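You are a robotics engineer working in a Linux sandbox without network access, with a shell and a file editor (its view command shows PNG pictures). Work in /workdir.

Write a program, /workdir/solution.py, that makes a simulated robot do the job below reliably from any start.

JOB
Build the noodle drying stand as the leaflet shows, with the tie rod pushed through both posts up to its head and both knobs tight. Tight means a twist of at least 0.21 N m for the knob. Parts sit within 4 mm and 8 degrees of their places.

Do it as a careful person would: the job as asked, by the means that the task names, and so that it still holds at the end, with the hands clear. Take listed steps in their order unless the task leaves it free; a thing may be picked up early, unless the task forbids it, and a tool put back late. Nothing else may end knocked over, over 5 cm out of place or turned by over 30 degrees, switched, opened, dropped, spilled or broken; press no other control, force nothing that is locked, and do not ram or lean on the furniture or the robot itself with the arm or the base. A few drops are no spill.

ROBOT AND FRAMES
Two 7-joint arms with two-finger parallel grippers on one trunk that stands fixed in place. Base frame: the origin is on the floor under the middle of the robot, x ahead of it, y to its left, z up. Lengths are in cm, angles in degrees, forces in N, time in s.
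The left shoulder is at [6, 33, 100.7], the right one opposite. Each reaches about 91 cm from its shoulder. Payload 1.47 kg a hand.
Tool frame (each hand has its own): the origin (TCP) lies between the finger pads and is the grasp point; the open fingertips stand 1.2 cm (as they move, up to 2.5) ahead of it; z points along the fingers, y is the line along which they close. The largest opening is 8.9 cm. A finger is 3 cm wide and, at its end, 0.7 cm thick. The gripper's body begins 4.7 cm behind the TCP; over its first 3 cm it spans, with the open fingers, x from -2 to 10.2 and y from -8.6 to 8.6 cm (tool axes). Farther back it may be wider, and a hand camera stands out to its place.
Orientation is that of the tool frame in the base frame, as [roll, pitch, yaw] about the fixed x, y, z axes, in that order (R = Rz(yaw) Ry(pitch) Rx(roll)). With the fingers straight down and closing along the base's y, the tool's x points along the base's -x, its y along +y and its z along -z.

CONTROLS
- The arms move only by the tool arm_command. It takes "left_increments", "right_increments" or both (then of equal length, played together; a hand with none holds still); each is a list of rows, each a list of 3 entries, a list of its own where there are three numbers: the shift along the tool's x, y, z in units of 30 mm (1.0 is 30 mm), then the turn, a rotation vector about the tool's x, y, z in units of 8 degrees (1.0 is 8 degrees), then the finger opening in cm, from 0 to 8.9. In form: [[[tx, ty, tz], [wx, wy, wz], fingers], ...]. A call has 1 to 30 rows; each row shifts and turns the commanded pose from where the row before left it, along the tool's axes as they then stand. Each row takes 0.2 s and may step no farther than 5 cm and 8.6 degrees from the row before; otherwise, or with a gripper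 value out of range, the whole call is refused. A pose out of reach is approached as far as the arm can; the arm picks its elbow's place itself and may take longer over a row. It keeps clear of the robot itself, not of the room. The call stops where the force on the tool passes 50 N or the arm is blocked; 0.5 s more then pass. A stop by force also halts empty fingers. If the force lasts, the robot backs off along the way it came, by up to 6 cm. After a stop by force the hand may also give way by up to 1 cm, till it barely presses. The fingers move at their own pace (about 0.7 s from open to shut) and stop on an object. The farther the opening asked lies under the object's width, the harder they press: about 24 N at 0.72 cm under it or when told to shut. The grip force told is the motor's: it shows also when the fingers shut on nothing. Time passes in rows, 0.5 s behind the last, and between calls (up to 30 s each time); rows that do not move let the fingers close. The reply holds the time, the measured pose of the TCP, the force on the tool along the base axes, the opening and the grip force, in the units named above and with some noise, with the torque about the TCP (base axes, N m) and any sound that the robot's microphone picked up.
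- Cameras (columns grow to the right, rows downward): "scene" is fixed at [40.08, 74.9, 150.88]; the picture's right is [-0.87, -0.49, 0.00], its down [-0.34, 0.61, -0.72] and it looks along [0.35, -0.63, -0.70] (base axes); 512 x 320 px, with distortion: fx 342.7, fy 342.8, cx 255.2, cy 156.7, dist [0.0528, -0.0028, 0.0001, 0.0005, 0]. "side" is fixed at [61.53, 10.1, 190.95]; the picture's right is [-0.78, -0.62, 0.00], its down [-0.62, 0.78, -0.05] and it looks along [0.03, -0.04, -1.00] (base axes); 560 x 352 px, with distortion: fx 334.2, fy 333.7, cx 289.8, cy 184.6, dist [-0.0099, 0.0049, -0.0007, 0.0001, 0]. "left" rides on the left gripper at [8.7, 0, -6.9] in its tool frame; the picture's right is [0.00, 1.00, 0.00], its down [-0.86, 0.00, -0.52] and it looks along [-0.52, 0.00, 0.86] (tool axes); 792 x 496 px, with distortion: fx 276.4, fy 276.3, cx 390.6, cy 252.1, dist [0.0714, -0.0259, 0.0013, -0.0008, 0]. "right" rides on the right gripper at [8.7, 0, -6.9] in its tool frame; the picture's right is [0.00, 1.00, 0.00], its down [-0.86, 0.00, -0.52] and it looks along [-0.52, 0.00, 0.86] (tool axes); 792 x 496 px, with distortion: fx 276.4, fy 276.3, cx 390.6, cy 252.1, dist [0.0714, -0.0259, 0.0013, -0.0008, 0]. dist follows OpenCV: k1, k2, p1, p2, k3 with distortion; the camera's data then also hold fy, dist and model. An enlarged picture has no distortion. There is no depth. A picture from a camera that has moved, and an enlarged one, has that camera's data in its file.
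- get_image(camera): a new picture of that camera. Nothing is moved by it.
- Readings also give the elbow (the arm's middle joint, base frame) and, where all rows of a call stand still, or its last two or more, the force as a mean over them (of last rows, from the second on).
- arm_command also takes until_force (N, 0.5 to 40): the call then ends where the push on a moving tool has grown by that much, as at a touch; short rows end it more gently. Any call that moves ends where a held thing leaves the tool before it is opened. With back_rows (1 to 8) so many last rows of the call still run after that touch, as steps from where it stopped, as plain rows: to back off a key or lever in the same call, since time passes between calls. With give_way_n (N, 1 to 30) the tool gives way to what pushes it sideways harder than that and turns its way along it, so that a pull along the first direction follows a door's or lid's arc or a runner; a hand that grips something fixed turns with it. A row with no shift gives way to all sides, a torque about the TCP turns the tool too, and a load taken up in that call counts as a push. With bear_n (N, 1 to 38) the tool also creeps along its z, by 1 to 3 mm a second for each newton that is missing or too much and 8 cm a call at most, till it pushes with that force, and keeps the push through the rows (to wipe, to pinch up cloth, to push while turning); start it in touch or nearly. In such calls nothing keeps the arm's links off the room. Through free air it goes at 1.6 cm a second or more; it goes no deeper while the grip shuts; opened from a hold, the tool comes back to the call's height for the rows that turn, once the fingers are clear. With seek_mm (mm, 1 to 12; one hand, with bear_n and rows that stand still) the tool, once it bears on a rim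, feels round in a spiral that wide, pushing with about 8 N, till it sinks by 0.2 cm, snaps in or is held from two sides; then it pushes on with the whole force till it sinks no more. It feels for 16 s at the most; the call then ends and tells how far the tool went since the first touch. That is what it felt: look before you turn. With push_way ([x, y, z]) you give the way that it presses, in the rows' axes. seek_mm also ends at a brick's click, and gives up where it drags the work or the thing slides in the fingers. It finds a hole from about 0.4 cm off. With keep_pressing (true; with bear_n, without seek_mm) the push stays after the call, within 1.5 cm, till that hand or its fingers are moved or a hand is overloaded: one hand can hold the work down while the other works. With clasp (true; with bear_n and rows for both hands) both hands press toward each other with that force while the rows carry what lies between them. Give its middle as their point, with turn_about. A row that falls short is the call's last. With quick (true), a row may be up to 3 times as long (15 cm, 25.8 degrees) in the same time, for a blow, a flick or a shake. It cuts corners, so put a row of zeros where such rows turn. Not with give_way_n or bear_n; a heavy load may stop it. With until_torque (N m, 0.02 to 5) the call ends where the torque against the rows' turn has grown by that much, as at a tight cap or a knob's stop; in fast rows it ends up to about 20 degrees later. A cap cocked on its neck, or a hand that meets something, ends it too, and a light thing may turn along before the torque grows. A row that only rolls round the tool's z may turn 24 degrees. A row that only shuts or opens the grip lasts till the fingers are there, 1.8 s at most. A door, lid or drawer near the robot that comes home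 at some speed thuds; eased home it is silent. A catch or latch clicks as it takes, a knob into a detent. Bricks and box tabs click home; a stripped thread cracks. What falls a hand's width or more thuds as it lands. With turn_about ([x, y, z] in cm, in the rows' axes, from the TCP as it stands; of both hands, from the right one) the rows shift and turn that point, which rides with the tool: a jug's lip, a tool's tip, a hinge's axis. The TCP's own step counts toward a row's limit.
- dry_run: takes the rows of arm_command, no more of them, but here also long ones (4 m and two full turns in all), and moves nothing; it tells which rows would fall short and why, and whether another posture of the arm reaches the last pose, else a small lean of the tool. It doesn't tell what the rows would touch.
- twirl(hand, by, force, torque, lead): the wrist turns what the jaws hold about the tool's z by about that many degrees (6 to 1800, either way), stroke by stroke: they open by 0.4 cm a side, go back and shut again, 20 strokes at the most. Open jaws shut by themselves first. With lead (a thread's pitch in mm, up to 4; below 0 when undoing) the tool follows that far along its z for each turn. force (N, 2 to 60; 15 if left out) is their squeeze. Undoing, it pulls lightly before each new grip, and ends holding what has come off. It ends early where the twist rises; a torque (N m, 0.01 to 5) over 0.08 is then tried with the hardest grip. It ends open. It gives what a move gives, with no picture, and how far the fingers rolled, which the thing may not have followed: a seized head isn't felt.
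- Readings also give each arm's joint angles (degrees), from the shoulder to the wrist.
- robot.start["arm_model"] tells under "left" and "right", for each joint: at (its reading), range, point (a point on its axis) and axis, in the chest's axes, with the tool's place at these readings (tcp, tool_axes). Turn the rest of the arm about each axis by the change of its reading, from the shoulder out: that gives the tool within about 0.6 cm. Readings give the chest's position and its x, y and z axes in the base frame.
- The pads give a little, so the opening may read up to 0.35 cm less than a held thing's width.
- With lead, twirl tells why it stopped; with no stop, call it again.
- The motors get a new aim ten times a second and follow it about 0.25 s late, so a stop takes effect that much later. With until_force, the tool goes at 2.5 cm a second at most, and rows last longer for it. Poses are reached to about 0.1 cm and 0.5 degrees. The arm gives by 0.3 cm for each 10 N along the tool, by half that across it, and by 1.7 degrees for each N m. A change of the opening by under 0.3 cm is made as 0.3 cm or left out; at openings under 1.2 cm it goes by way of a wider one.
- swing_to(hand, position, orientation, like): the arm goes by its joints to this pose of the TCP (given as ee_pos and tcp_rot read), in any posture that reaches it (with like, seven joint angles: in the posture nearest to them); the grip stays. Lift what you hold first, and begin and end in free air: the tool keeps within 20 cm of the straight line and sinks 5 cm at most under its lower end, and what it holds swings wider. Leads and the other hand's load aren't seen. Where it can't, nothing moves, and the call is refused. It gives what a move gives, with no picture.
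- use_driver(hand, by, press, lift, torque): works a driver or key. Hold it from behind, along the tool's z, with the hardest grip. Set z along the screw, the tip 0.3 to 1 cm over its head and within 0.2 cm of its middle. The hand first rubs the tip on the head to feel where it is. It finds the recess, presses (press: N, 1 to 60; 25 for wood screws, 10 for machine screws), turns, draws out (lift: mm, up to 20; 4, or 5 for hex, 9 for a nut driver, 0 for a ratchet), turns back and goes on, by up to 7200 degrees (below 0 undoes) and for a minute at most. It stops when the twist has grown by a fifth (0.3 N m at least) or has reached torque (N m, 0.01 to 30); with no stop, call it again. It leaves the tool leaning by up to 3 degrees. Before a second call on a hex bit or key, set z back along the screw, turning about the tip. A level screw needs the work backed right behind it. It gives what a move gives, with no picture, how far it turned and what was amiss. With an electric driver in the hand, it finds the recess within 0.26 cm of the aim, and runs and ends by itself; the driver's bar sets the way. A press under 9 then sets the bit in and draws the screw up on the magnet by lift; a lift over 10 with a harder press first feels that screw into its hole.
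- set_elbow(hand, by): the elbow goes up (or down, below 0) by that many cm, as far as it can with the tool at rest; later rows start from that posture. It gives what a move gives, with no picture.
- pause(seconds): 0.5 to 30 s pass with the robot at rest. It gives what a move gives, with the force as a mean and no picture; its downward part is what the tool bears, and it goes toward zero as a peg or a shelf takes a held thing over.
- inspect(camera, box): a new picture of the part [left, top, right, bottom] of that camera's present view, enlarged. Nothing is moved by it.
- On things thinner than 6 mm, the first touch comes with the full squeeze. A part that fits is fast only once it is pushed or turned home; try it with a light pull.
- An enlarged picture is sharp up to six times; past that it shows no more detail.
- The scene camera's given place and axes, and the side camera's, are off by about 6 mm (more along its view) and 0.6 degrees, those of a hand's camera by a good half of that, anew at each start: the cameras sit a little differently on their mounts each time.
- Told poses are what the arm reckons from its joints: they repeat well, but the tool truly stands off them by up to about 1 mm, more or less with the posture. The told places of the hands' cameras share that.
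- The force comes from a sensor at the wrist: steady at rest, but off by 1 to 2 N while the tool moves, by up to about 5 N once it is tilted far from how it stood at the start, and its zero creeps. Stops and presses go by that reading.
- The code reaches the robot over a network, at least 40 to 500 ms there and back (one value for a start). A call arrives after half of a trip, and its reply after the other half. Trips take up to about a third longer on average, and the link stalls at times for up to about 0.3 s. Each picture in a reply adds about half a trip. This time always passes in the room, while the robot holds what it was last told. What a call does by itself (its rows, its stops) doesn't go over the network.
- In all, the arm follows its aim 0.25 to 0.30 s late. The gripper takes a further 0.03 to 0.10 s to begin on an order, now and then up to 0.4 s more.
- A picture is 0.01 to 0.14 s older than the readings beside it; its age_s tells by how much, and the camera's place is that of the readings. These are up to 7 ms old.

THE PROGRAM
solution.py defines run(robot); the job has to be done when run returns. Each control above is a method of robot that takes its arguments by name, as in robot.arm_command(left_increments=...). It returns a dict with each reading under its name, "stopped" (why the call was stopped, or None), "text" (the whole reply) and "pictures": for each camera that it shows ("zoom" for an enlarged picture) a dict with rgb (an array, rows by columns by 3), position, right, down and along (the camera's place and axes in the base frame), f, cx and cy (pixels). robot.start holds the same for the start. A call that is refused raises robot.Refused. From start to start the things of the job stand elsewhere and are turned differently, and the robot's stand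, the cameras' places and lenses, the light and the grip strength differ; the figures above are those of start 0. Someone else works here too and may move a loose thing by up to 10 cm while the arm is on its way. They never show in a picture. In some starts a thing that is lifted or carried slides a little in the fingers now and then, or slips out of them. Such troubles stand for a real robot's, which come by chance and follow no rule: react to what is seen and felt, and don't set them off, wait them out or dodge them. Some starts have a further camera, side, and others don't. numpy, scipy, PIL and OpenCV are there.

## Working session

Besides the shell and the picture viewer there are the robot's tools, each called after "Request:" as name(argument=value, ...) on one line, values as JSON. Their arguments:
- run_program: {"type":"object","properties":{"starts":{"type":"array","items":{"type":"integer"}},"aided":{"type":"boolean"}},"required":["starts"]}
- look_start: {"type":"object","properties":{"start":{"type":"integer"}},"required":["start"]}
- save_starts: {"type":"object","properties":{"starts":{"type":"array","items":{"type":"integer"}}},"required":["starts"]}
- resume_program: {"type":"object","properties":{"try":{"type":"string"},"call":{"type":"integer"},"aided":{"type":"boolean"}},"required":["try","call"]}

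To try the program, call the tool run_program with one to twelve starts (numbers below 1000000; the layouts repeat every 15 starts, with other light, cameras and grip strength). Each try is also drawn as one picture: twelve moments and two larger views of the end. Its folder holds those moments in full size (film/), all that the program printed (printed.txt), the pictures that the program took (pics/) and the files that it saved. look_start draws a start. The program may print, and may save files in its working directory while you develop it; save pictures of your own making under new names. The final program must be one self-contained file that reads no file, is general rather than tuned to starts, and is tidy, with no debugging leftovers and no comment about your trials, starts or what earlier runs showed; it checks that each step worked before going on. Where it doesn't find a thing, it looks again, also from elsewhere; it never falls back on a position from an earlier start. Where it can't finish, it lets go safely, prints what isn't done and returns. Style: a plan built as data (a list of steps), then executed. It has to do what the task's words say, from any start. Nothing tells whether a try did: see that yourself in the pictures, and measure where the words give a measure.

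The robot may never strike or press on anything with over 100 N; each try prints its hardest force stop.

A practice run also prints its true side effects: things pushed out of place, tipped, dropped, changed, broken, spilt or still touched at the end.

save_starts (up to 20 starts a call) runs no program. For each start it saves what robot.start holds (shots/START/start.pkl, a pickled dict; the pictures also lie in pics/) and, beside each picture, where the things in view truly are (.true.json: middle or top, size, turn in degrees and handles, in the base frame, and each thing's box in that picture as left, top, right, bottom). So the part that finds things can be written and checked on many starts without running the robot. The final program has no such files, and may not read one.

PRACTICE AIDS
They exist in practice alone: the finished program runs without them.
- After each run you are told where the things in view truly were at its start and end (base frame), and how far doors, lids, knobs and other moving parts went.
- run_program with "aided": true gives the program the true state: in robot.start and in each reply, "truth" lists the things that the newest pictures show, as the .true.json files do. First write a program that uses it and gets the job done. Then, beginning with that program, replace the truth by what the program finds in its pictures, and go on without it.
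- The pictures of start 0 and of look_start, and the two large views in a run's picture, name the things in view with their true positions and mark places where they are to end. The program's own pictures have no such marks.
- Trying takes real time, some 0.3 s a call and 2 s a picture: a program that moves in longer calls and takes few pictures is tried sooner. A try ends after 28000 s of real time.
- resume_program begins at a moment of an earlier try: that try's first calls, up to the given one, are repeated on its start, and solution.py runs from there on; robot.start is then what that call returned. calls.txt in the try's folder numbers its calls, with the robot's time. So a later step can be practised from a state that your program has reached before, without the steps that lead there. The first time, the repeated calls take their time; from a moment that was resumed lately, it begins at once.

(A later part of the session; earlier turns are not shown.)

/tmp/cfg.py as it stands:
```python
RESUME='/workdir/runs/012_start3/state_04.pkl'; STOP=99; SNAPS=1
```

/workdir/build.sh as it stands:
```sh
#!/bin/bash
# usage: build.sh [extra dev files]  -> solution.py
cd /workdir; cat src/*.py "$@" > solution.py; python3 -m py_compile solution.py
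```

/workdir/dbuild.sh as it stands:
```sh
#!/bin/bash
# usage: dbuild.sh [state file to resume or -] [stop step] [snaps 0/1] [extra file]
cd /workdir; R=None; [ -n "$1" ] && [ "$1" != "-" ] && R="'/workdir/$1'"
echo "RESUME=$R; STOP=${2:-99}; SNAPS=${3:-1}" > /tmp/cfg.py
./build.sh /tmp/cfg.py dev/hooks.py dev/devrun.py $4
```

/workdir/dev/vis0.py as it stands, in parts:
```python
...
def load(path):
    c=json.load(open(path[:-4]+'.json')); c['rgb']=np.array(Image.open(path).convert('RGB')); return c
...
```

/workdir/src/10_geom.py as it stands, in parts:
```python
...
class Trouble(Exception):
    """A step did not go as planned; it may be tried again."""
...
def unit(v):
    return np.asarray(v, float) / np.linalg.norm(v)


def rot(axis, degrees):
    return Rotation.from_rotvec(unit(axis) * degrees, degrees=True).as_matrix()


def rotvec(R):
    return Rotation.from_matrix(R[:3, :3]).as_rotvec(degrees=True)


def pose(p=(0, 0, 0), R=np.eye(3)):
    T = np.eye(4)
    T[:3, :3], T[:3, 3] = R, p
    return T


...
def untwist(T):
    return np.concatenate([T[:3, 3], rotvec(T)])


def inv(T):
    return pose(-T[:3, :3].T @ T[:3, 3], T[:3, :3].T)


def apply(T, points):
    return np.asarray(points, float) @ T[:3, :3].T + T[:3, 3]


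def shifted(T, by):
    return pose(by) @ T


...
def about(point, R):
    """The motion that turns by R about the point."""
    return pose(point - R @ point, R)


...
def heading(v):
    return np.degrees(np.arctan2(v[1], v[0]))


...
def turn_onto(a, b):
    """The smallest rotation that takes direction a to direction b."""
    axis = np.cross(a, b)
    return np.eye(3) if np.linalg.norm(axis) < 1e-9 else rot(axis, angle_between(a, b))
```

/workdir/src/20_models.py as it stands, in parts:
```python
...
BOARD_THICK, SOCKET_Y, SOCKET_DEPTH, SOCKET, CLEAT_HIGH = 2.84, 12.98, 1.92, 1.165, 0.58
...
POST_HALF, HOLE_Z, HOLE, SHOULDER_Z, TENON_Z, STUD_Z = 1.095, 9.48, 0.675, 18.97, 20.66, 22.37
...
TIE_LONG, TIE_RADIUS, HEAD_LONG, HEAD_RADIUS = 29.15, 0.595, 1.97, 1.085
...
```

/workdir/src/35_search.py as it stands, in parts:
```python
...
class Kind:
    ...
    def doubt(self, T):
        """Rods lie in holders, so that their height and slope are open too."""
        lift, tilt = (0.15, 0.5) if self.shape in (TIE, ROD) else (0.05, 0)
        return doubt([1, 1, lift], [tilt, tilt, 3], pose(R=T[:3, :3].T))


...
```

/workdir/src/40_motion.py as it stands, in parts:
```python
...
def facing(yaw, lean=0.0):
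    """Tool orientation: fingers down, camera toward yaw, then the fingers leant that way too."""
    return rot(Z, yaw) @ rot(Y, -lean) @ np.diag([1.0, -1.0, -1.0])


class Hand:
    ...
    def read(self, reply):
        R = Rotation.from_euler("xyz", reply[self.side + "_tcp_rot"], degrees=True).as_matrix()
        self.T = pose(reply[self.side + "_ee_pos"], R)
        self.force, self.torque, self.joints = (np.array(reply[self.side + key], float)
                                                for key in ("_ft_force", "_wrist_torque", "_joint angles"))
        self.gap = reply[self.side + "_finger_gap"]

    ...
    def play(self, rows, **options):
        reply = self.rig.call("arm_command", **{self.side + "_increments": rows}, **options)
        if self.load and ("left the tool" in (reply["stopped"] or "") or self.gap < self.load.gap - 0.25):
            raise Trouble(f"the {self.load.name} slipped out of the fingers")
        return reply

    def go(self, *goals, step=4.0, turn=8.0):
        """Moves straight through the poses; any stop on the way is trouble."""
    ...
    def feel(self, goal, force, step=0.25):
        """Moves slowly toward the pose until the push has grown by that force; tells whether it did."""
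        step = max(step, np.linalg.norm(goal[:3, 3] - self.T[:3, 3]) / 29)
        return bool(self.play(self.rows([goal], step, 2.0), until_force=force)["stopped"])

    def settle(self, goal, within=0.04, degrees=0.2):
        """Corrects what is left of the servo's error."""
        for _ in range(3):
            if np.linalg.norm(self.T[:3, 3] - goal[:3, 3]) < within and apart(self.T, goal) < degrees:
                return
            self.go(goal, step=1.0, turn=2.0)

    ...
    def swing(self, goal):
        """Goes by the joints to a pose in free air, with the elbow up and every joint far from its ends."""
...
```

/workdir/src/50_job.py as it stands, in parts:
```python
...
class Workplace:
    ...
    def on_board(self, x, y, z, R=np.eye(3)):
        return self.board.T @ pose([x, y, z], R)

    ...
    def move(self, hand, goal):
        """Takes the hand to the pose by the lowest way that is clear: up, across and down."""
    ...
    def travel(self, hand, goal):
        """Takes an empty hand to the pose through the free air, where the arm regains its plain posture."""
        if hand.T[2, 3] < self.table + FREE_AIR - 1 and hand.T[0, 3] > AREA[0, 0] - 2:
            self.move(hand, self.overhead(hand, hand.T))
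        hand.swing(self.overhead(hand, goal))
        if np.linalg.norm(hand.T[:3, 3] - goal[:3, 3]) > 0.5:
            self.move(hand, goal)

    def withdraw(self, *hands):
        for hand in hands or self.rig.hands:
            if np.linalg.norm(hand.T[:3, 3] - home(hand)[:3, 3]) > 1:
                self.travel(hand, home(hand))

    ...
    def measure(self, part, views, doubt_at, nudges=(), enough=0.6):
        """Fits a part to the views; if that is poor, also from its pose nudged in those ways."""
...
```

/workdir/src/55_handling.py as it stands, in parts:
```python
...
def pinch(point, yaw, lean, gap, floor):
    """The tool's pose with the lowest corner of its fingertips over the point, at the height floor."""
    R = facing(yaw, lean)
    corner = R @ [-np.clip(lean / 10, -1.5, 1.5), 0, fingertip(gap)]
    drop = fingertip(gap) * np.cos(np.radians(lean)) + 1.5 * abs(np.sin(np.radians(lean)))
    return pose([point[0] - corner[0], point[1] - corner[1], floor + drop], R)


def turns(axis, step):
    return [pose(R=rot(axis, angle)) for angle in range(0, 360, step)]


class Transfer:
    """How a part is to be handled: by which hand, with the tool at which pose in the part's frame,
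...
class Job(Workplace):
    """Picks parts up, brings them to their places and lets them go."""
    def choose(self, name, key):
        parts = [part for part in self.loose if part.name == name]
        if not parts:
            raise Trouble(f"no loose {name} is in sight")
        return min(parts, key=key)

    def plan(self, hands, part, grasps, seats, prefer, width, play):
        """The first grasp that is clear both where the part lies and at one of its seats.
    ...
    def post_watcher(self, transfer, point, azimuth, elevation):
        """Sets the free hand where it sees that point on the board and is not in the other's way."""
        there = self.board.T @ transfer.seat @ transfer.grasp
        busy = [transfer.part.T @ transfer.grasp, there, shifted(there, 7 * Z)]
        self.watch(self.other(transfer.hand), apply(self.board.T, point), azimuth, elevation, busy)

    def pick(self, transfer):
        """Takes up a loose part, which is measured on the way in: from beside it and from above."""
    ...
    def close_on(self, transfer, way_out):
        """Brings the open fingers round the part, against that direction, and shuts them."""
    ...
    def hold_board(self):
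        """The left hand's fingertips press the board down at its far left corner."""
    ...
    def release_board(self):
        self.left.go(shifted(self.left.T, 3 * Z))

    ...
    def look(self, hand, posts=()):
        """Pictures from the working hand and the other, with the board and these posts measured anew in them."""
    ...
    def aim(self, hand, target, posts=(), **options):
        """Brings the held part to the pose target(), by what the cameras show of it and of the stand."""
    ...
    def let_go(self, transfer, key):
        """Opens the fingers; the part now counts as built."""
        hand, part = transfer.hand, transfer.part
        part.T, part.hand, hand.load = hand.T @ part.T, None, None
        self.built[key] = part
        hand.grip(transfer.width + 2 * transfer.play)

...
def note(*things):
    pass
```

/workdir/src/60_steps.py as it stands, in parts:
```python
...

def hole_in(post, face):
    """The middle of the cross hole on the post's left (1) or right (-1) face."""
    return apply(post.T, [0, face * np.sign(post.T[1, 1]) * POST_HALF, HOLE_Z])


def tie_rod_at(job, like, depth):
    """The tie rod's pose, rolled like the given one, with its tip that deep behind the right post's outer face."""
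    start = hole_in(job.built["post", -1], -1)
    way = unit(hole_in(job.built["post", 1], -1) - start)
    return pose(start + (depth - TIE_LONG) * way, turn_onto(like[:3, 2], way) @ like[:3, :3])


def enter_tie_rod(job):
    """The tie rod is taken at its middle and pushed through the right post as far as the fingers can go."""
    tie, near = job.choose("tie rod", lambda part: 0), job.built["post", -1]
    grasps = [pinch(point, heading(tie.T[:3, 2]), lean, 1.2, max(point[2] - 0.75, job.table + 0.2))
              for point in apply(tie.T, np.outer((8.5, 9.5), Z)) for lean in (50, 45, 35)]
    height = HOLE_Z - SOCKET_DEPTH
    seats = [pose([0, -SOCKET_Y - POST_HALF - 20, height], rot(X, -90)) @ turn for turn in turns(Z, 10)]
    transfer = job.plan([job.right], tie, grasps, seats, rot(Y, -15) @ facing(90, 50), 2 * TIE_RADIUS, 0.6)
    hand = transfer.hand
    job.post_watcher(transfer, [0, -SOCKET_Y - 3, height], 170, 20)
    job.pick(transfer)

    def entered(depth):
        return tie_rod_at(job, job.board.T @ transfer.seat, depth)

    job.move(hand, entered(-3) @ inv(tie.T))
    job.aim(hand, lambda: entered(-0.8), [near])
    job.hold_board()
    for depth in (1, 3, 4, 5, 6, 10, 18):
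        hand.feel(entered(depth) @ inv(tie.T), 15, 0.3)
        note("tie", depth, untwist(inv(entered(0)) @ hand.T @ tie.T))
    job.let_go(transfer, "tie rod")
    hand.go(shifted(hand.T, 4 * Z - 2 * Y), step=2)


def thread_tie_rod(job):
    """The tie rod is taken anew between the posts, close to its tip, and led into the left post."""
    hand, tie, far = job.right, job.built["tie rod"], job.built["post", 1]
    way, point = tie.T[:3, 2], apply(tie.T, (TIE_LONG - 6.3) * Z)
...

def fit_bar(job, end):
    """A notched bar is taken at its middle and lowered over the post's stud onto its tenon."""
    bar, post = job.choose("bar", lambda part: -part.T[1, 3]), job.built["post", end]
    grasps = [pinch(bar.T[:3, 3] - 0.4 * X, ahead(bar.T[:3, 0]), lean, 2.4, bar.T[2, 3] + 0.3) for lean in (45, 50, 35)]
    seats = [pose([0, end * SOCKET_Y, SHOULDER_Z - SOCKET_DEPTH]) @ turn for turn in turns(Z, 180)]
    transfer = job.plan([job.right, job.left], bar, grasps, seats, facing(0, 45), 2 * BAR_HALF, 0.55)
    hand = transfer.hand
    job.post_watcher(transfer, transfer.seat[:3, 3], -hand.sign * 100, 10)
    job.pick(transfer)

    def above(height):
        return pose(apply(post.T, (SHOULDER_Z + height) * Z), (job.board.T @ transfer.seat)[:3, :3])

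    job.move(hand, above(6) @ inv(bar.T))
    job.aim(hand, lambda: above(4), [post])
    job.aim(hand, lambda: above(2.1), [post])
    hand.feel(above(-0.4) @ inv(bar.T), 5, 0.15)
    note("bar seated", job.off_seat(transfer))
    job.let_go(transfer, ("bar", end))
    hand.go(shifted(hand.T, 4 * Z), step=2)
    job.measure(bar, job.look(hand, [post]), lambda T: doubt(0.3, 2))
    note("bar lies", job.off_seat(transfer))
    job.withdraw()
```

Request:
resume_program(try="012_start3", call=107, aided=true)

```text
start 3: the program ran to its end; ended at 278 s after 55 calls; force stops 0; side effects: dr base is still touched; dr post1 is still touched; dr tie is still touched; picture: runs/015_start3/film.png
truly, at the start (base frame, cm): base board middle [70.7, 0.8, 75.7], turned -88.0 degrees; post middle [70.9, -19.6, 75.1], turned -83.0 degrees; notched bar middle [72.2, -31.3, 75.0], turned -89.0 degrees; post middle [68.3, -26.2, 75.1], turned -85.0 degrees; notched bar middle [74.6, -39.1, 75.0], turned -91.0 degrees; tie rod middle [72.2, -45.6, 75.8], turned -99.0 degrees; drying rod middle [76.0, 44.5, 75.8], turned -107.0 degrees; drying rod middle [74.8, 40.5, 75.8], turned -107.0 degrees; drying rod middle [73.6, 36.5, 75.8], turned -107.0 degrees; drying rod middle [72.4, 32.4, 75.8], turned -107.0 degrees; drying rod middle [71.2, 28.4, 75.8], turned -107.0 degrees; drying rod middle [69.9, 24.3, 75.8], turned -107.0 degrees; flour pan middle [88.0, 3.7, 75.1], turned -87.0 degrees; knob middle [58.6, 10.7, 75.1], turned -98.0 degrees; knob middle [56.5, -1.0, 75.1], turned -82.0 degrees
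truly, at the end (base frame, cm): base board middle [70.5, 0.9, 75.7], turned -88.0 degrees; post middle [70.2, 14.0, 86.1], turned -88.0 degrees; notched bar middle [72.2, -31.3, 75.0], turned -89.0 degrees; post middle [70.7, -11.2, 86.2], turned -88.0 degrees; notched bar middle [74.6, -39.1, 75.0], turned -91.0 degrees; tie rod middle [70.5, -0.4, 84.5], turned 1.0 degrees; drying rod middle [76.0, 44.5, 75.8], turned -107.0 degrees; drying rod middle [74.8, 40.5, 75.8], turned -107.0 degrees; drying rod middle [73.6, 36.5, 75.8], turned -107.0 degrees; drying rod middle [72.4, 32.4, 75.8], turned -107.0 degrees; drying rod middle [71.2, 28.4, 75.8], turned -107.0 degrees; drying rod middle [69.9, 24.3, 75.8], turned -107.0 degrees; flour pan middle [70.4, 0.7, 78.0], turned -89.0 degrees; knob middle [58.6, 10.7, 75.1], turned -98.0 degrees; knob middle [56.5, -1.0, 75.1], turned -82.0 degrees; rod holder middle [73.0, 34.4, 74.9], turned -107.0 degrees
step 4 tie rod, through the right post from call 107
step 5 tie rod, through the left post from call 140
Traceback (most recent call last):
  File "solution.py", line 1214, in run
    try: step(job,*arguments)
         ~~~~^^^^^^^^^^^^^^^^
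  File "solution.py", line 1089, in thread_tie_rod
    hand.settle(entered(TIE_LONG) @ inv(tie.T))
    ~~~~~~~~~~~^^^^^^^^^^^^^^^^^^^^^^^^^^^^^^^^
  File "solution.py", line 601, in settle
    self.go(goal, step=1.0, turn=2.0)
    ~~~~~~~^^^^^^^^^^^^^^^^^^^^^^^^^^
  File "solution.py", line 589, in go
    raise Trouble(f"the {self.side} hand could not get to {goals[-1][:3, 3].round(1)}")
<run_path>.Trouble: the right hand could not get to [68.7 11.1 85.4]
```

```bash
cd /workdir; cut -c1-520 runs/015_start3/log.txt | tail -62
```

```text
* tie 1 [0.03 0.04 0.86 0.01 0.01 0.01]
  #133 229s arm_c r [ 71.65 -31.95  86.37] f [ 0.4 -3.9 -0.9] tq [-0.17  0.05  0.03] gap 1.21 q [  -8   50  -10   70   58   81 -134] 8 {'until_force': 15} 
* tie 3 [-0.02  0.01  2.86  0.1   0.24  0.04]
  #134 230s arm_c r [ 71.64 -30.82  86.43] f [ 0.5 -4.1 -0.8] tq [-0.16  0.05  0.02] gap 1.21 q [  -8   50  -10   71   58   80 -134] 4 {'until_force': 15} 
* tie 4 [-0.08 -0.04  3.99  0.1   0.24  0.04]
  #135 232s arm_c r [ 71.59 -29.77  86.39] f [ 0.4 -4.1 -0.8] tq [-0.13  0.03 -0.02] gap 1.21 q [  -7   49   -9   72   59   79 -134] 4 {'until_force': 15} 
* tie 5 [ 0.02 -0.05  5.06 -0.08 -0.21 -0.01]
  #136 234s arm_c r [ 71.46 -28.99  86.37] f [ 0.4 -4.2 -0.8] tq [-0.11  0.05  0.02] gap 1.21 q [  -6   48   -9   74   59   78 -133] 4 {'until_force': 15} 
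* tie 6 [-0.    0.08  5.84  0.13 -0.07  0.03]
  #137 237s arm_c r [ 71.35 -24.73  86.37] f [ 1.  -4.2 -0.4] tq [-0.21  0.1   0.08] gap 1.21 q [  -3   46   -8   77   59   74 -132] 14 {'until_force': 15} 
* tie 10 [-0.03 -0.01 10.09 -0.05  0.19 -0.09]
  #138 243s arm_c r [ 70.93 -16.99  86.39] f [ 0.8 -4.4 -1.3] tq [-0.16  0.04  0.01] gap 1.21 q [   4   44   -7   81   63   67 -130] 27 {'until_force': 15} 
* tie 18 [-0.05  0.09 17.85 -0.04 -0.14 -0.16]
  #139 246s arm_c r [ 70.91 -17.12  86.29] f [0.2 0.3 0.6] tq [-0.11  0.05  0.03] gap 2.4 q [   4   45   -7   81   63   68 -131] 1  
  #140 248s arm_c r [ 70.91 -18.61  90.37] f [0.3 0.2 0.1] tq [-0.04  0.06  0.04] gap 2.4 q [   3   41   -7   80   61   71 -128] 3  
===== 5 tie rod, through the left post from call 140
  #141 249s arm_c r [ 70.93 -18.55 108.02] f [ 0.3  0.3 -0.2] tq [-0.03  0.06  0.03] gap 2.81 q [   1   34   -7   65   55   84 -110] 5  
  #142 252s swing r [ 64.2   -1.35 108.12] f [ 0.2 -0.3 -0.4] tq [ 0.02 -0.02  0.06] gap 2.81 q [ 83  14 -61 116 -34  -1 -34]   
  #143 254s arm_c r [64.25 -1.27 88.45] f [ 0.5 -0.6  0.4] tq [0.01 0.11 0.08] gap 2.81 q [ 78  49 -59 122 -20 -31 -24] 5  
* board 0.84 357 [-0.   -0.08  0.02  0.   -0.    0.09]
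* measure tie rod 0.80 114 [ 1.51  0.18  0.07  0.95 -7.31 -0.15] | est-true [-0.13  1.11  0.22] tie rod yaw 0.0 tilt 97
* tie [ 1.46  0.27 17.93  0.92 -7.45 -0.  ]
  #146 256s arm_c r [67.11 -1.37 88.05] f [ 0.3 -0.3 -0.4] tq [ 0.02 -0.01  0.05] gap 2.81 q [ 67  50 -52 116 -22 -36 -21] 1  
  #147 258s arm_c r [69.32 -1.47 86.88] f [ 0.3 -0.2 -0.1] tq [0.01 0.03 0.05] gap 2.81 q [ 62  53 -50 110 -23 -36 -20] 6 {'until_force': 5} 
  #148 260s arm_c r [69.3  -1.51 86.93] f [-0.2  1.8 -0.3] tq [0.23 0.05 0.04] gap 1.21 q [ 63  53 -50 110 -22 -36 -20] 1  
  #149 263s arm_c r [69.72 -0.16 85.74] f [ 0.7 -2.6 -0.5] tq [-0.06 -0.04  0.08] gap 1.21 q [ 66  55 -52 108 -20 -28 -21] 14 {'until_force': 15} ["stopped in row 9 (right hand): the force on the tool changed by as much as was asked; the commanded pose now lies on the row's line, as far along as the tool got"]
  #150 264s arm_c r [69.34  5.53 85.29] f [ 1.3 -9.  -0.2] tq [-0.19  0.02  0.08] gap 1.21 q [ 69  58 -50 101 -18 -20 -21] 2  
* board 0.91 278 [-0.04  0.01 -0.01  0.   -0.   -0.14]
* measure post 0.88 202 [0.02 0.04 0.   0.01 0.03 0.29] | est-true [-0.01 -0.01  0.07] post yaw -88.0 tilt 0
* post on board [ 0.02 13.02 -1.92  0.01  0.03  0.29]
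* measure tie rod 0.68 71 [-0.   -0.01 -1.12  0.51  0.07 -0.05] | est-true [0.03 0.1  0.06] tie rod yaw 2.0 tilt 89
* aim error [-0.17 -0.08 -1.78  0.78  0.79  0.31]
  #153 266s arm_c r [68.85  7.18 85.44] f [ 1.4 -9.2 -0.2] tq [-0.21 -0.01  0.08] gap 1.21 q [ 70  58 -50 100 -18 -20 -21] 1  
* board 0.92 287 [ 0.    0.01  0.04  0.   -0.   -0.01]
* measure post 0.94 215 [ 0.02  0.04  0.   -0.02  0.01 -0.11] | est-true [-0.01  0.    0.1 ] post yaw -88.0 tilt 0
* post on board [ 0.02 13.02 -1.92 -0.02  0.01 -0.11]
* measure tie rod 0.76 89 [-0.   -0.05  0.02 -0.12 -0.05 -0.01] | est-true [0.03 0.11 0.03] tie rod yaw 2.0 tilt 90
* aim error [-0.06 -0.06 -0.08 -0.09  0.05  0.09]
  #156 268s arm_c r [68.76  7.31 85.4 ] f [ 0.7 -9.2  0.3] tq [-0.4   0.03 -0.12] gap 1.21 q [ 71  59 -51 100 -17 -20 -21] 1  
  #157 269s arm_c r [68.82  7.38 85.41] f [-0.1 -7.6  0.1] tq [-0.33 -0.02 -0.18] gap 1.21 q [ 70  58 -50  99 -18 -20 -21] 1  
  #158 270s arm_c r [68.89  7.37 85.51] f [ 0.5 -7.4  0.1] tq [-0.35 -0.03 -0.04] gap 1.21 q [ 70  58 -50  99 -17 -20 -21] 1  
  #159 273s arm_c r [68.83  8.48 85.31] f [  0.7 -10.6   0.7] tq [-0.48 -0.02 -0.09] gap 1.21 q [ 71  59 -50  97 -16 -18 -21] 11 {'until_force': 7} 
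* tie 1 [-0.08  0.08  0.51  0.27  0.4  -0.06]
  #160 275s arm_c r [68.97  8.52 85.33] f [ 0.2 -3.3 -0.2] tq [-0.11  0.    0.02] gap 1.21 q [ 70  59 -49  97 -17 -17 -21] 16 {'until_force': 7} ["stopped in row 8 (right hand): the force on the tool changed by as much as was asked; the commanded pose now lies on the row's line, as far along as the tool got"]
* tie 2.80 [-0.16  0.08  0.53  0.6   0.61  0.22]
  #161 277s arm_c r [68.99  8.72 85.38] f [ 0.  -2.4  0.3] tq [-0.08 -0.03 -0.02] gap 1.21 q [ 70  59 -49  97 -16 -16 -21] 30 {'until_force': 7} ["stopped in row 7 (right hand): the force on the tool changed by as much as was asked; the commanded pose now lies on the row's line, as far along as the tool got"]
* tie 5.20 [-0.16  0.06  0.73  0.62  0.52  0.24]
  #162 278s arm_c r [69.04  9.53 85.48] f [  0.  -11.1  -0.2] tq [-0.06 -0.06  0.02] gap 1.21 q [ 71  60 -50  95 -15 -14 -20] 3  
Traceback (most recent call last):
  File "solution.py", line 1214, in run
    try: step(job,*arguments)
         ~~~~^^^^^^^^^^^^^^^^
  File "solution.py", line 1089, in thread_tie_rod
    hand.settle(entered(TIE_LONG) @ inv(tie.T))
    ~~~~~~~~~~~^^^^^^^^^^^^^^^^^^^^^^^^^^^^^^^^
  File "solution.py", line 601, in settle
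    self.go(goal, step=1.0, turn=2.0)
    ~~~~~~~^^^^^^^^^^^^^^^^^^^^^^^^^^
  File "solution.py", line 589, in go
    raise Trouble(f"the {self.side} hand could not get to {goals[-1][:3, 3].round(1)}")
<run_path>.Trouble: the right hand could not get to [68.7 11.1 85.4]
```

```bash
cd /workdir && ls runs/015_start3/film runs/015_start3/pics | head -50; python3 -c "
from PIL import Image
a=Image.open('runs/015_start3/film.png'); print(a.size); a.crop((0,600,1280,1000)).save('pics/a.png')"
```

```text
runs/015_start3/film:
00_179s.png
01_190s.png
02_190s.png
03_201s.png
04_213s.png
05_225s.png
06_225s.png
07_237s.png
08_252s.png
09_266s.png
10_266s.png
11_278s.png

runs/015_start3/pics:
139_right.json
139_right.png
141_right.json
141_right.png
149_right.json
149_right.png
150_left.json
150_left.png
176_right.json
176_right.png
177_left.json
177_left.png
183_right.json
183_right.png
184_left.json
184_left.png
187_right.json
187_right.png
188_left.json
188_left.png
(1280, 1000)
```

View /workdir/pics/a.png

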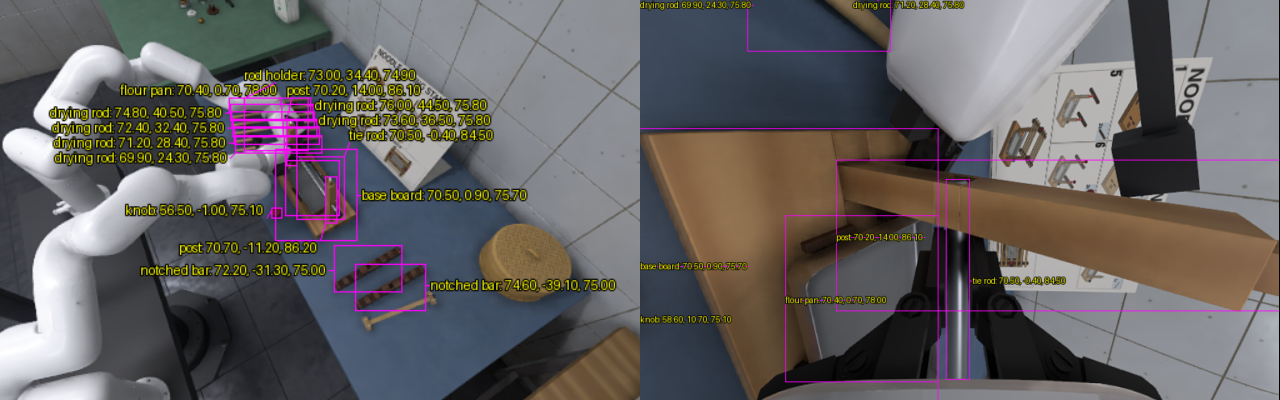

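```bash
cd /workdir && python3 - <<'E'
s=open('src/60_steps.py').read()
a=s.index('def hole_in'); b=s.index('def fit_bar')
new='''def hole_in(post, face):
    """The middle of the cross hole on the post's left (1) or right (-1) face."""
    return apply(post.T, [0, face * np.sign(post.T[1, 1]) * POST_HALF, HOLE_Z])


def tie_rod_at(job, like, depth, dip=0.0):
    """The tie rod's pose, rolled like the given one, with its tip that deep behind the right post's outer face
    and dipping by that angle."""
    start = hole_in(job.built["post", -1], -1)
    way = unit(hole_in(job.built["post", 1], -1) - start)
    level = pose(start + (depth - TIE_LONG) * way, turn_onto(like[:3, 2], way) @ like[:3, :3])
    return about(start + POST_HALF * way, rot(np.cross(Z, way), dip)) @ level


def push_tie_rod(job, depth, dip):
    """Slides the held tie rod in. The right post leans with the drag and may bind; drawing back frees it."""
    hand = job.right
    like, tool = hand.T @ hand.load.T, inv(hand.load.T)
    for force in (9, 9, 12, 12, 15, 18):
        if not hand.feel(tie_rod_at(job, like, depth, dip) @ tool, force, 0.3):
            return
        reached = (inv(tie_rod_at(job, like, 0)) @ hand.T @ hand.load.T)[2, 3]
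        note("bound at", reached)
        hand.go(tie_rod_at(job, like, reached - 0.8, dip) @ tool, step=0.5)
    raise Trouble("the tie rod does not slide in")


def enter_tie_rod(job):
    """The tie rod is pushed through the right post until it balances there."""
    tie, near = job.choose("tie rod", lambda part: 0), job.built["post", -1]
    grasps = [pinch(point, heading(tie.T[:3, 2]), lean, 1.2, max(point[2] - 0.75, job.table + 0.2))
              for point in apply(tie.T, np.outer((7.5,), Z)) for lean in (50, 45, 35)]
    height = HOLE_Z - SOCKET_DEPTH
    seats = [pose([0, -SOCKET_Y - POST_HALF - 20, height], rot(X, -90)) @ turn for turn in turns(Z, 10)]
    transfer = job.plan([job.right], tie, grasps, seats, rot(Y, -15) @ facing(90, 50), 2 * TIE_RADIUS, 0.6)
    hand = transfer.hand
    job.post_watcher(transfer, [0, -SOCKET_Y - 3, height], 170, 20)
    job.pick(transfer)

    def entered(depth):
        return tie_rod_at(job, job.board.T @ transfer.seat, depth)

    job.move(hand, entered(-3) @ inv(tie.T))
    job.aim(hand, lambda: entered(-0.8), [near])
    job.hold_board()
    push_tie_rod(job, 1.5, 0)
    push_tie_rod(job, 4, 1.5)
    push_tie_rod(job, 19.1, 1.5)
    hand.settle(entered(18.55) @ inv(tie.T), 0.1)
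    job.let_go(transfer, "tie rod")
    hand.go(shifted(hand.T, 4 * Z - 2 * Y), step=2)


def thread_tie_rod(job):
    """The tie rod is taken anew between the posts, near its tip, and led through the left post."""
    hand, tie, far = job.right, job.built["tie rod"], job.built["post", 1]
    way, point = tie.T[:3, 2], apply(tie.T, (TIE_LONG - 7.8) * Z)
    T = about(point, rot(way, -58)) @ pinch(point, heading(way), 12, 1.2, point[2] - 1.2)
    transfer = Transfer(hand, tie, inv(tie.T) @ T, None, 2 * TIE_RADIUS, 0.8)
    hand.opening = transfer.width + 2 * transfer.play
    back = unit(-T[:3, 2] + way * (way @ T[:3, 2]))
    job.travel(hand, shifted(T, 6 * back))
    pivot = job.on_board(0, -SOCKET_Y, HOLE_Z - SOCKET_DEPTH)[:3, 3]
    droops = [pose(-0.06 * droop * way) @ about(pivot, rot(X, droop)) for droop in (-7, -4, -2, 2, 4, 7)]
    job.measure(tie, job.look(hand), lambda T: doubt([0.1, 0.1, 0.2], 3, pose(apply(inv(T), pivot))), droops)
    note("tie", untwist(inv(tie_rod_at(job, tie.T, 0)) @ tie.T))
    job.close_on(transfer, back)
    like, span = hand.T @ tie.T, 2 * SOCKET_Y

    def entered(depth, dip=0):
        return tie_rod_at(job, like, depth, dip)

    hand.go(entered((inv(entered(0)) @ like)[2, 3], 1) @ inv(tie.T), step=0.5, turn=2)
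    push_tie_rod(job, span - 1.5, 1)
    job.aim(hand, lambda: entered(span - 0.9), [far])
    push_tie_rod(job, TIE_LONG - 0.5, 0)
    hand.feel(entered(TIE_LONG + 2.5) @ inv(tie.T), 7, 0.15)
    note("tie", untwist(inv(entered(TIE_LONG)) @ hand.T @ tie.T))
    hand.settle(entered(TIE_LONG) @ inv(tie.T), 0.1)
    job.let_go(transfer, "tie rod")
    hand.go(shifted(hand.T, 6 * back), step=2)
    job.release_board()
    job.measure(tie, job.look(hand), lambda T: doubt([0.1, 0.1, 0.5], 0.5, pose(17 * Z)))
    note("tie", untwist(inv(tie_rod_at(job, tie.T, TIE_LONG)) @ tie.T))
    job.withdraw()


'''
open('src/60_steps.py','w').write(s[:a]+new+s[b:])
E
./dbuild.sh runs/012_start3/state_04.pkl 99 1
```

```text
(no output)
```

Request:
resume_program(try="012_start3", call=107, aided=true)

```text
start 3: the program ran to its end; ended at 284 s after 62 calls; force stops 0; side effects: none; picture: runs/016_start3/film.png
truly, at the start (base frame, cm): base board middle [70.7, 0.8, 75.7], turned -88.0 degrees; post middle [70.9, -19.6, 75.1], turned -83.0 degrees; notched bar middle [72.2, -31.3, 75.0], turned -89.0 degrees; post middle [68.3, -26.2, 75.1], turned -85.0 degrees; notched bar middle [74.6, -39.1, 75.0], turned -91.0 degrees; tie rod middle [72.2, -45.6, 75.8], turned -99.0 degrees; drying rod middle [76.0, 44.5, 75.8], turned -107.0 degrees; drying rod middle [74.8, 40.5, 75.8], turned -107.0 degrees; drying rod middle [73.6, 36.5, 75.8], turned -107.0 degrees; drying rod middle [72.4, 32.4, 75.8], turned -107.0 degrees; drying rod middle [71.2, 28.4, 75.8], turned -107.0 degrees; drying rod middle [69.9, 24.3, 75.8], turned -107.0 degrees; flour pan middle [88.0, 3.7, 75.1], turned -87.0 degrees; knob middle [58.6, 10.7, 75.1], turned -98.0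 degrees; knob middle [56.5, -1.0, 75.1], turned -82.0 degrees
truly, at the end (base frame, cm): base board middle [70.7, 0.8, 75.7], turned -88.0 degrees; post middle [70.1, 13.7, 86.1], turned -88.0 degrees; notched bar middle [72.2, -31.3, 75.0], turned -89.0 degrees; post middle [71.2, -12.0, 86.1], turned -88.0 degrees; notched bar middle [74.6, -39.1, 75.0], turned -91.0 degrees; tie rod middle [70.7, 0.2, 84.3], turned 2.0 degrees; drying rod middle [76.0, 44.5, 75.8], turned -107.0 degrees; drying rod middle [74.8, 40.5, 75.8], turned -107.0 degrees; drying rod middle [73.6, 36.5, 75.8], turned -107.0 degrees; drying rod middle [72.4, 32.4, 75.8], turned -107.0 degrees; drying rod middle [71.2, 28.4, 75.8], turned -107.0 degrees; drying rod middle [69.9, 24.3, 75.8], turned -107.0 degrees; flour pan middle [70.6, 0.6, 78.0], turned -88.0 degrees; knob middle [58.6, 10.7, 75.1], turned -98.0 degrees; knob middle [56.5, -1.0, 75.1], turned -82.0 degrees; rod holder middle [73.0, 34.4, 74.9], turned -107.0 degrees
step 4 tie rod, through the right post from call 107
step 5 tie rod, through the left post from call 139
Traceback (most recent call last):
  File "solution.py", line 1231, in run
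    try: step(job,*arguments)
         ~~~~^^^^^^^^^^^^^^^^
  File "solution.py", line 1109, in thread_tie_rod
    job.release_board()
    ~~~~~~~~~~~~~~~~~^^
  File "solution.py", line 922, in release_board
    self.left.go(shifted(self.left.T, 3 * Z))
    ~~~~~~~~~~~~^^^^^^^^^^^^^^^^^^^^^^^^^^^^^
  File "solution.py", line 589, in go
    raise Trouble(f"the {self.side} hand could not get to {goals[-1][:3, 3].round(1)}")
<run_path>.Trouble: the left hand could not get to [74.7 15.3 82.6]
```

```bash
cd /workdir && cut -c1-260 runs/016_start3/log.txt | tail -78 | head -70
```

```text
* board 0.84 403 [ 0.06  0.04  0.02 -0.   -0.   -0.08]
* measure post 0.86 200 [-0.02 -0.04 -0.03  0.06 -0.04  0.02] | est-true [0.01 0.13 0.05] post yaw -88.0 tilt 0
* post on board [ -0.02 -13.02  -1.95   0.06  -0.04   0.02]
* measure tie rod 0.86 309 [-0.06 -0.02 -0.02  0.12  0.17 -0.03] | est-true [0.07 0.09 0.04] tie rod yaw 2.0 tilt 90
* aim error [ 0.07 -0.1  -0.11 -0.22 -0.13  0.12]
  #123 207s arm_c r [ 71.79 -36.65  86.54] f [ 0.3 -0.3 -1.1] tq [-0.05  0.05  0.04] gap 1.21 q [ -12   54  -13   63   59   87 -134] 1  
  #124 208s arm_c r [ 71.73 -36.79  86.36] f [ 0.  -0.8 -1.3] tq [-0.01  0.03  0.03] gap 1.21 q [ -12   54  -13   63   59   87 -135] 1  
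  #125 209s arm_c r [ 71.84 -36.59  86.49] f [ 0.3 -0.3 -1.1] tq [-0.05  0.05  0.03] gap 1.21 q [ -12   55  -12   62   59   87 -135] 1  
  #126 210s arm_c l [ 57.07 -12.67  85.33] f [-3.5  2.4  2.9] tq [ 0.    0.27 -0.25] gap 0.0 q [ 83  64 -30  95  71 -42 -11] 1  
  #127 212s arm_c l [ 57.01 -12.8  108.04] f [-3.4  2.3  2.8] tq [ 0.01  0.27 -0.26] gap 0.0 q [ 84  39 -32  87  97 -38 -60] 6  
  #128 217s swing l [ 74.66  15.41 108.13] f [-1.9 -0.5  0.3] tq [ 0.1  -0.18  0.23] gap 0.0 q [-32  49  63  66   2  60 -67]   
  #129 220s arm_c l [74.72 15.46 81.57] f [-1.7  0.5  0.4] tq [ 0.03 -0.17  0.2 ] gap 0.0 q [-33  67  55  82   0  35 -83] 12  
  #130 223s arm_c l [74.58 15.35 79.6 ] f [-1.9 -0.4  0.9] tq [ 0.09 -0.16  0.22] gap 0.0 q [-33  69  55  82   0  34 -84] 10 {'until_force': 3} ["stopped in row 10 (left hand): the force on the tool changed by as much as was asked; the commanded pose now lies 
  #131 224s arm_c l [74.62 15.34 79.59] f [-10.7   3.7  18.6] tq [0.03 0.03 0.16] gap 0.0 q [-33  70  55  82   0  34 -85] 3 {'bear_n': 20, 'keep_pressing': True, 'push_way': [-0.766044443118978, 1.6653345369377348e-16, 0.6427876096865393]} 
  #132 226s arm_c r [ 71.73 -34.59  86.44] f [ 0.2 -3.6 -0.9] tq [-0.11  0.02  0.01] gap 1.21 q [ -10   53  -12   66   59   84 -135] 8 {'until_force': 9} 
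  #133 229s arm_c r [ 71.63 -31.87  87.07] f [ 0.  -3.9 -0.8] tq [-0.05  0.04  0.06] gap 1.21 q [  -7   49  -12   71   59   81 -134] 10 {'until_force': 9} 
  #134 236s arm_c r [ 71.03 -16.84  86.67] f [ 0.6 -4.5  0.1] tq [-0.16  0.04  0.01] gap 1.21 q [   6   44   -9   81   63   67 -130] 30 {'until_force': 9} 
  #135 237s arm_c r [ 71.02 -17.04  86.49] f [ 0.1 -2.3  2.3] tq [-0.04  0.06  0.05] gap 1.21 q [   5   45   -8   81   64   68 -131] 1  
  #136 238s arm_c r [ 70.98 -17.23  86.42] f [ 0.6 -0.8  3.3] tq [0.08 0.04 0.  ] gap 1.21 q [   5   45   -8   81   64   68 -130] 1  
  #137 238s arm_c r [ 71.06 -17.4   86.34] f [ 0.7 -0.6  2.8] tq [0.07 0.06 0.04] gap 1.21 q [   5   45   -8   81   63   68 -131] 1  
  #138 241s arm_c r [ 71.07 -17.32  86.16] f [0.2 0.1 0.6] tq [-0.08  0.04  0.02] gap 2.4 q [   5   45   -8   81   63   68 -131] 1  
  #139 242s arm_c r [ 71.03 -19.36  90.21] f [0.5 0.  0.3] tq [-0.04  0.07  0.05] gap 2.4 q [   3   41   -9   80   61   72 -128] 3  
===== 5 tie rod, through the left post from call 139
  #140 244s arm_c r [ 71.03 -19.32 108.02] f [ 0.4  0.1 -0.4] tq [0.   0.05 0.04] gap 2.81 q [   3   35  -11   64   57   86 -111] 5  
  #141 246s swing r [ 64.33  -2.11 108.04] f [-0.1 -0.1 -0.3] tq [ 0.01 -0.02  0.02] gap 2.81 q [ 81  13 -59 117 -36  -2 -35]   
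  #142 248s arm_c r [64.34 -2.29 88.31] f [ 0.2 -0.3 -0.2] tq [0.01 0.01 0.05] gap 2.81 q [ 76  48 -59 122 -21 -33 -25] 5  
* board 0.81 340 [-0.03 -0.08 -0.01  0.   -0.    0.1 ]
* measure tie rod 0.74 145 [ 0.57  0.13 -0.32  0.5  -3.11 -0.08] | est-true [ 0.02 -0.25  0.06] tie rod yaw 2.0 tilt 93
* tie [ 0.6   0.09 18.17  0.3  -2.74  0.  ]
  #145 251s arm_c r [67.32 -2.41 87.03] f [ 0.3 -0.3 -0.3] tq [0.02 0.01 0.06] gap 2.81 q [ 68  51 -53 116 -23 -35 -23] 1  
  #146 253s arm_c r [69.3  -2.5  85.63] f [ 0.2 -0.2 -0.3] tq [ 0.01 -0.01  0.04] gap 2.81 q [ 64  55 -52 111 -22 -35 -22] 6 {'until_force': 5} 
  #147 255s arm_c r [69.38 -2.53 85.64] f [0.4 0.5 0.5] tq [-0.02 -0.02  0.08] gap 1.21 q [ 64  55 -52 111 -22 -35 -22] 1  
  #148 256s arm_c r [69.45 -2.46 84.96] f [ 0.1  0.  -0.3] tq [0.09 0.   0.05] gap 1.21 q [ 65  56 -52 110 -22 -32 -24] 2  
  #149 261s arm_c r [69.3   3.44 84.86] f [ 0.4 -4.8  0.2] tq [-0.16 -0.02  0.02] gap 1.21 q [ 68  58 -51 104 -19 -24 -23] 22 {'until_force': 9} 
  #150 262s arm_c r [69.16  4.41 85.18] f [ 0.9 -4.6 -0.4] tq [-0.08 -0.01  0.06] gap 1.21 q [ 69  58 -51 103 -18 -24 -22] 1  
* board 0.85 265 [ 0.01  0.    0.01  0.    0.   -0.09]
* measure post 0.83 189 [ 0.11  0.04 -0.02 -0.02 -0.38 -0.68] | est-true [ 0.02 -0.01  0.06] post yaw -88.0 tilt 0
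* post on board [ 0.11 13.02 -1.94 -0.02 -0.38 -0.68]
* measure tie rod 0.68 86 [-0.09  0.05 -0.45  0.08  0.19  0.  ] | est-true [ 0.05 -0.52  0.04] tie rod yaw 2.0 tilt 90
* aim error [-0.08  0.03 -0.48  0.04  0.3  -0.01]
  #153 265s arm_c r [69.16  4.85 85.22] f [ 0.3 -4.6  0.3] tq [-0.23 -0.01 -0.04] gap 1.21 q [ 69  58 -51 102 -18 -23 -22] 1  
* board 0.89 275 [-0.03  0.01  0.01  0.   -0.   -0.03]
* measure post 0.82 192 [ 0.01  0.02  0.   -0.02 -0.05  0.6 ] | est-true [-0.03 -0.02  0.09] post yaw -88.0 tilt 0
* post on board [ 0.01 13.   -1.92 -0.02 -0.05  0.6 ]
* measure tie rod 0.72 91 [ 0.24 -0.26  0.66 -0.65 -0.6  -0.  ] | est-true [ 0.13  0.09 -0.02] tie rod yaw 2.0 tilt 90
* aim error [ 0.17 -0.25  0.61 -0.51 -0.31  0.11]
  #156 267s arm_c r [68.99  4.69 85.3 ] f [ 0.6 -0.8 -0.3] tq [-0.05 -0.01  0.1 ] gap 1.21 q [ 69  58 -51 103 -17 -24 -22] 1  
* board 0.85 273 [ 0.02 -0.01  0.01 -0.    0.    0.03]
* measure post 0.85 202 [ 0.1   0.05 -0.02  0.02 -0.35 -0.62] | est-true [ 0.02 -0.01  0.07] post yaw -88.0 tilt 0
* post on board [ 0.1  13.03 -1.94  0.02 -0.35 -0.62]
* measure tie rod 0.88 109 [-0.21  0.22 -0.01  0.56  0.52  0.  ] | est-true [0.   0.12 0.08] tie rod yaw 2.0 tilt 90
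* aim error [-0.    0.08  0.46 -0.14 -0.24 -0.23]
  #159 269s arm_c r [69.13  4.24 85.21] f [ 0.3 -0.2 -0.2] tq [0.07 0.04 0.06] gap 1.21 q [ 69  58 -51 103 -18 -24 -22] 1  
  #160 270s arm_c r [69.17  4.22 85.26] f [ 0.3  0.  -0.3] tq [0.06 0.04 0.06] gap 1.21 q [ 69  58 -51 103 -18 -24 -22] 1  
  #161 271s arm_c r [69.17  4.25 85.25] f [ 0.3 -0.8 -0.4] tq [0.1  0.01 0.06] gap 1.21 q [ 69  58 -51 103 -18 -24 -22] 1  
  #162 274s arm_c r [69.13  7.35 85.22] f [ 1.2 -4.3 -0.4] tq [0.   0.   0.15] gap 1.21 q [ 70  59 -50  99 -16 -20 -22] 12 {'until_force': 9} 
  #163 277s arm_c r [69.08  8.66 85.22] f [ 0.2 -2.6 -0.2] tq [ 0.05  0.05 -0.05] gap 1.21 q [ 70  60 -49  97 -16 -18 -22] 24 {'until_force': 7} ["stopped in row 14 (right hand): the force on the tool changed by as much as was asked; the commanded pose now lie
* tie [-0.03 -0.04  0.32  0.14  0.2   0.2 ]
  #164 278s arm_c r [68.8   8.55 85.32] f [ 0.3 -0.1 -0.3] tq [-0.07  0.01  0.06] gap 1.21 q [ 70  60 -50  98 -16 -19 -22] 1  
  #165 279s arm_c r [69.06  8.21 85.25] f [ 0.2 -0.5 -0.2] tq [0.   0.01 0.06] gap 1.21 q [ 70  60 -50  98 -16 -19 -22] 1  
  #166 280s arm_c r [68.96  8.39 85.21] f [ 0.4 -0.5 -0.4] tq [-0.06  0.    0.08] gap 1.21 q [ 70  60 -50  98 -16 -19 -22] 1  
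  #167 281s arm_c r [68.99  8.32 85.21] f [ 0.2 -0.4 -0.1] tq [0.02 0.02 0.06] gap 2.75 q [ 70  60 -50  98 -16 -19 -22] 1  
  #168 283s arm_c r [63.95  8.04 88.42] f [ 0.3 -0.7 -0.1] tq [0.04 0.03 0.1 ] gap 2.75 q [ 82  53 -56 110 -14 -20 -22] 4  
  #169 284s arm_c l [74.6  15.31 81.09] f [-2.2 -0.4  0.2] tq [ 0.09 -0.22  0.27] gap 0.0 q [-33  68  55  82   0  35 -83] 1  
Traceback (most recent call last):
  File "solution.py", line 1231, in run
    try: step(job,*arguments)
         ~~~~^^^^^^^^^^^^^^^^
  File "solution.py", line 1109, in thread_tie_rod
    job.release_board()
```

```bash
cd /workdir && cat > dev/e7.py <<'E'

def run(robot):
    job=Job(robot); h=job.right
    VERBOSE[0]=0
    job.withdraw()
    T=pose([70,5,100],facing(0,45)); h.swing(T); h.go(T)
    def step(d,n=1,**o):
        h.play([[(np.array(d)/n@T[:3,:3]/3).tolist(),[0,0,0],8.9]]*n,**o); return h.T[:3,3]-T[:3,3]
    np.set_printoptions(precision=3)
    c=np.zeros(3)
    for name,ds in (('zero',[[0,0,0]]*4),('x.02',[[.02,0,0]]*10),('-x.02',[[-.02,0,0]]*10),('y.05',[[0,.05,0]]*8),('-y.05',[[0,-.05,0]]*8),('z',[[0,0,-.3]]*6),('zz',[[0,0,1.8],[0,0,-1.8]]*4)):
        print(name)
        for d in ds:
            c=c+d; p=step(d); print('  ',c,p-c,rotvec(inv(T)@h.T),h.joints)
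    print('slow')
    for d in [[0,0,1.8],[0,0,-1.8]]*3:
        c=c+d; p=step(d,12,until_force=5); print('  ',c,p-c,rotvec(inv(T)@h.T))
        p=step([0,0,0],3); print('     wait',p-c,rotvec(inv(T)@h.T))
E
./dbuild.sh - 99 1 dev/e7.py
```

```text
(no output)
```

Request:
run_program(starts=[3])

```text
start 3: the program ran to its end; ended at 86 s after 70 calls; force stops 0; side effects: none; picture: runs/017_start3/film.png
truly, at the start (base frame, cm): base board middle [70.7, 0.8, 75.7], turned -88.0 degrees; post middle [70.9, -19.6, 75.1], turned -83.0 degrees; notched bar middle [72.2, -31.3, 75.0], turned -89.0 degrees; post middle [68.3, -26.2, 75.1], turned -85.0 degrees; notched bar middle [74.6, -39.1, 75.0], turned -91.0 degrees; tie rod middle [72.2, -45.6, 75.8], turned -99.0 degrees; drying rod middle [76.0, 44.5, 75.8], turned -107.0 degrees; drying rod middle [74.8, 40.5, 75.8], turned -107.0 degrees; drying rod middle [73.6, 36.5, 75.8], turned -107.0 degrees; drying rod middle [72.4, 32.4, 75.8], turned -107.0 degrees; drying rod middle [71.2, 28.4, 75.8], turned -107.0 degrees; drying rod middle [69.9, 24.3, 75.8], turned -107.0 degrees; flour pan middle [88.0, 3.7, 75.1], turned -87.0 degrees; knob middle [58.6, 10.7, 75.1], turned -98.0 degrees; knob middle [56.5, -1.0, 75.1], turned -82.0 degrees
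truly, at the end (base frame, cm): base board middle [70.7, 0.8, 75.7], turned -88.0 degrees; post middle [70.9, -19.6, 75.1], turned -83.0 degrees; notched bar middle [72.2, -31.3, 75.0], turned -89.0 degrees; post middle [68.3, -26.2, 75.1], turned -85.0 degrees; notched bar middle [74.6, -39.1, 75.0], turned -91.0 degrees; tie rod middle [72.2, -45.6, 75.8], turned -99.0 degrees; drying rod middle [76.0, 44.5, 75.8], turned -107.0 degrees; drying rod middle [74.8, 40.5, 75.8], turned -107.0 degrees; drying rod middle [73.6, 36.5, 75.8], turned -107.0 degrees; drying rod middle [72.4, 32.4, 75.8], turned -107.0 degrees; drying rod middle [71.2, 28.4, 75.8], turned -107.0 degrees; drying rod middle [69.9, 24.3, 75.8], turned -107.0 degrees; flour pan middle [88.0, 3.7, 75.1], turned -87.0 degrees; knob middle [58.6, 10.7, 75.1], turned -98.0 degrees; knob middle [56.5, -1.0, 75.1], turned -82.0 degrees; rod holder middle [73.0, 34.4, 74.9], turned -107.0 degrees
]
   [-0.   0.1  0. ] [-0.03 -0.02 -0.02] [-0.159 -0.2   -0.142] [ 75.5  45.6 -55.6  85.4  16.7  27.6  30. ]
   [-0.    0.05  0.  ] [-0.03  0.02 -0.03] [-0.159 -0.2   -0.142] [ 75.5  45.6 -55.6  85.4  16.7  27.6  30. ]
   [-0.  0.  0.] [ 0.02 -0.07 -0.03] [-0.159 -0.2   -0.142] [ 75.5  45.5 -55.6  85.6  16.7  27.5  29.9]
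z
   [-0.   0.  -0.3] [ 0.02 -0.05 -0.03] [-0.159 -0.2   -0.142] [ 75.4  45.7 -55.5  85.8  16.8  27.1  29.9]
   [-0.   0.  -0.6] [ 0.03 -0.04  0.05] [-0.159 -0.2   -0.142] [ 75.4  45.8 -55.4  86.   16.8  26.9  30. ]
   [-0.   0.  -0.9] [ 0.04 -0.05 -0.01] [-0.159 -0.2   -0.142] [ 75.3  46.  -55.2  86.2  16.9  26.5  30. ]
   [-0.   0.  -1.2] [ 0.01 -0.03 -0.04] [-0.159 -0.2   -0.142] [ 75.3  46.3 -55.   86.4  17.   26.1  30.1]
   [-0.   0.  -1.5] [ 0.03 -0.04  0.05] [-0.159 -0.2   -0.142] [ 75.2  46.4 -54.9  86.6  17.1  25.8  30.1]
   [-0.   0.  -1.8] [ 0.   -0.04 -0.01] [-0.159 -0.2   -0.142] [ 75.2  46.6 -54.7  86.8  17.1  25.4  30.2]
zz
   [-0.  0.  0.] [-0.05 -0.01  0.  ] [-0.059  0.    -0.141] [ 75.6  45.3 -55.5  85.9  16.3  27.1  30.2]
   [-0.   0.  -1.8] [-0.07 -0.07  0.07] [-0.029  0.1   -0.071] [ 75.4  46.3 -54.7  87.3  16.8  24.9  30.5]
   [-0.  0.  0.] [-0.05 -0.04  0.01] [-0.059  0.    -0.141] [ 75.5  45.2 -55.3  85.9  16.   27.1  30.3]
   [-0.   0.  -1.8] [ 0.01 -0.07  0.07] [-0.1  0.1  0. ] [ 75.2  46.3 -54.5  87.2  16.4  24.8  30.8]
   [-0.  0.  0.] [ 0.   -0.05  0.  ] [-0.129  0.    -0.071] [ 75.3  45.1 -55.2  85.9  15.7  27.   30.6]
   [-0.   0.  -1.8] [ 0.03 -0.02  0.06] [-0.029  0.1   -0.071] [ 75.   46.2 -54.3  87.1  16.1  24.8  31. ]
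   [-0.  0.  0.] [-0.02 -0.02  0.01] [-0.029  0.    -0.071] [ 75.2  45.  -55.   86.   15.4  27.   30.7]
   [-0.   0.  -1.8] [ 0.   -0.12  0.1 ] [-0.029  0.1   -0.071] [ 75.1  45.9 -54.2  87.4  15.8  24.7  31.1]
slow
   [-0.  0.  0.] [-0.01 -0.09  0.05] [-0.029  0.    -0.071]
     wait [-0.02 -0.07  0.05] [-0.029  0.    -0.071]
   [-0.   0.  -1.8] [ 0.03 -0.11  0.01] [-0.129  0.    -0.071]
     wait [ 0.03 -0.1   0.05] [-0.029  0.    -0.071]
   [-0.  0.  0.] [-0.03 -0.03  0.08] [-0.029  0.    -0.071]
     wait [-0.03 -0.03  0.06] [-0.029  0.    -0.071]
   [-0.   0.  -1.8] [ 0.01 -0.05 -0.04] [-0.029  0.    -0.071]
     wait [ 0.   -0.04 -0.01] [-0.029  0.    -0.071]
   [-0.  0.  0.] [-0.04 -0.04  0.07] [-0.029  0.    -0.071]
     wait [-0.04 -0.04  0.05] [-0.029  0.    -0.071]
   [-0.   0.  -1.8] [-0.01 -0.01  0.  ] [-0.029  0.    -0.071]
     wait [-0.01 -0.    0.05] [-0.029  0.    -0.071]
```

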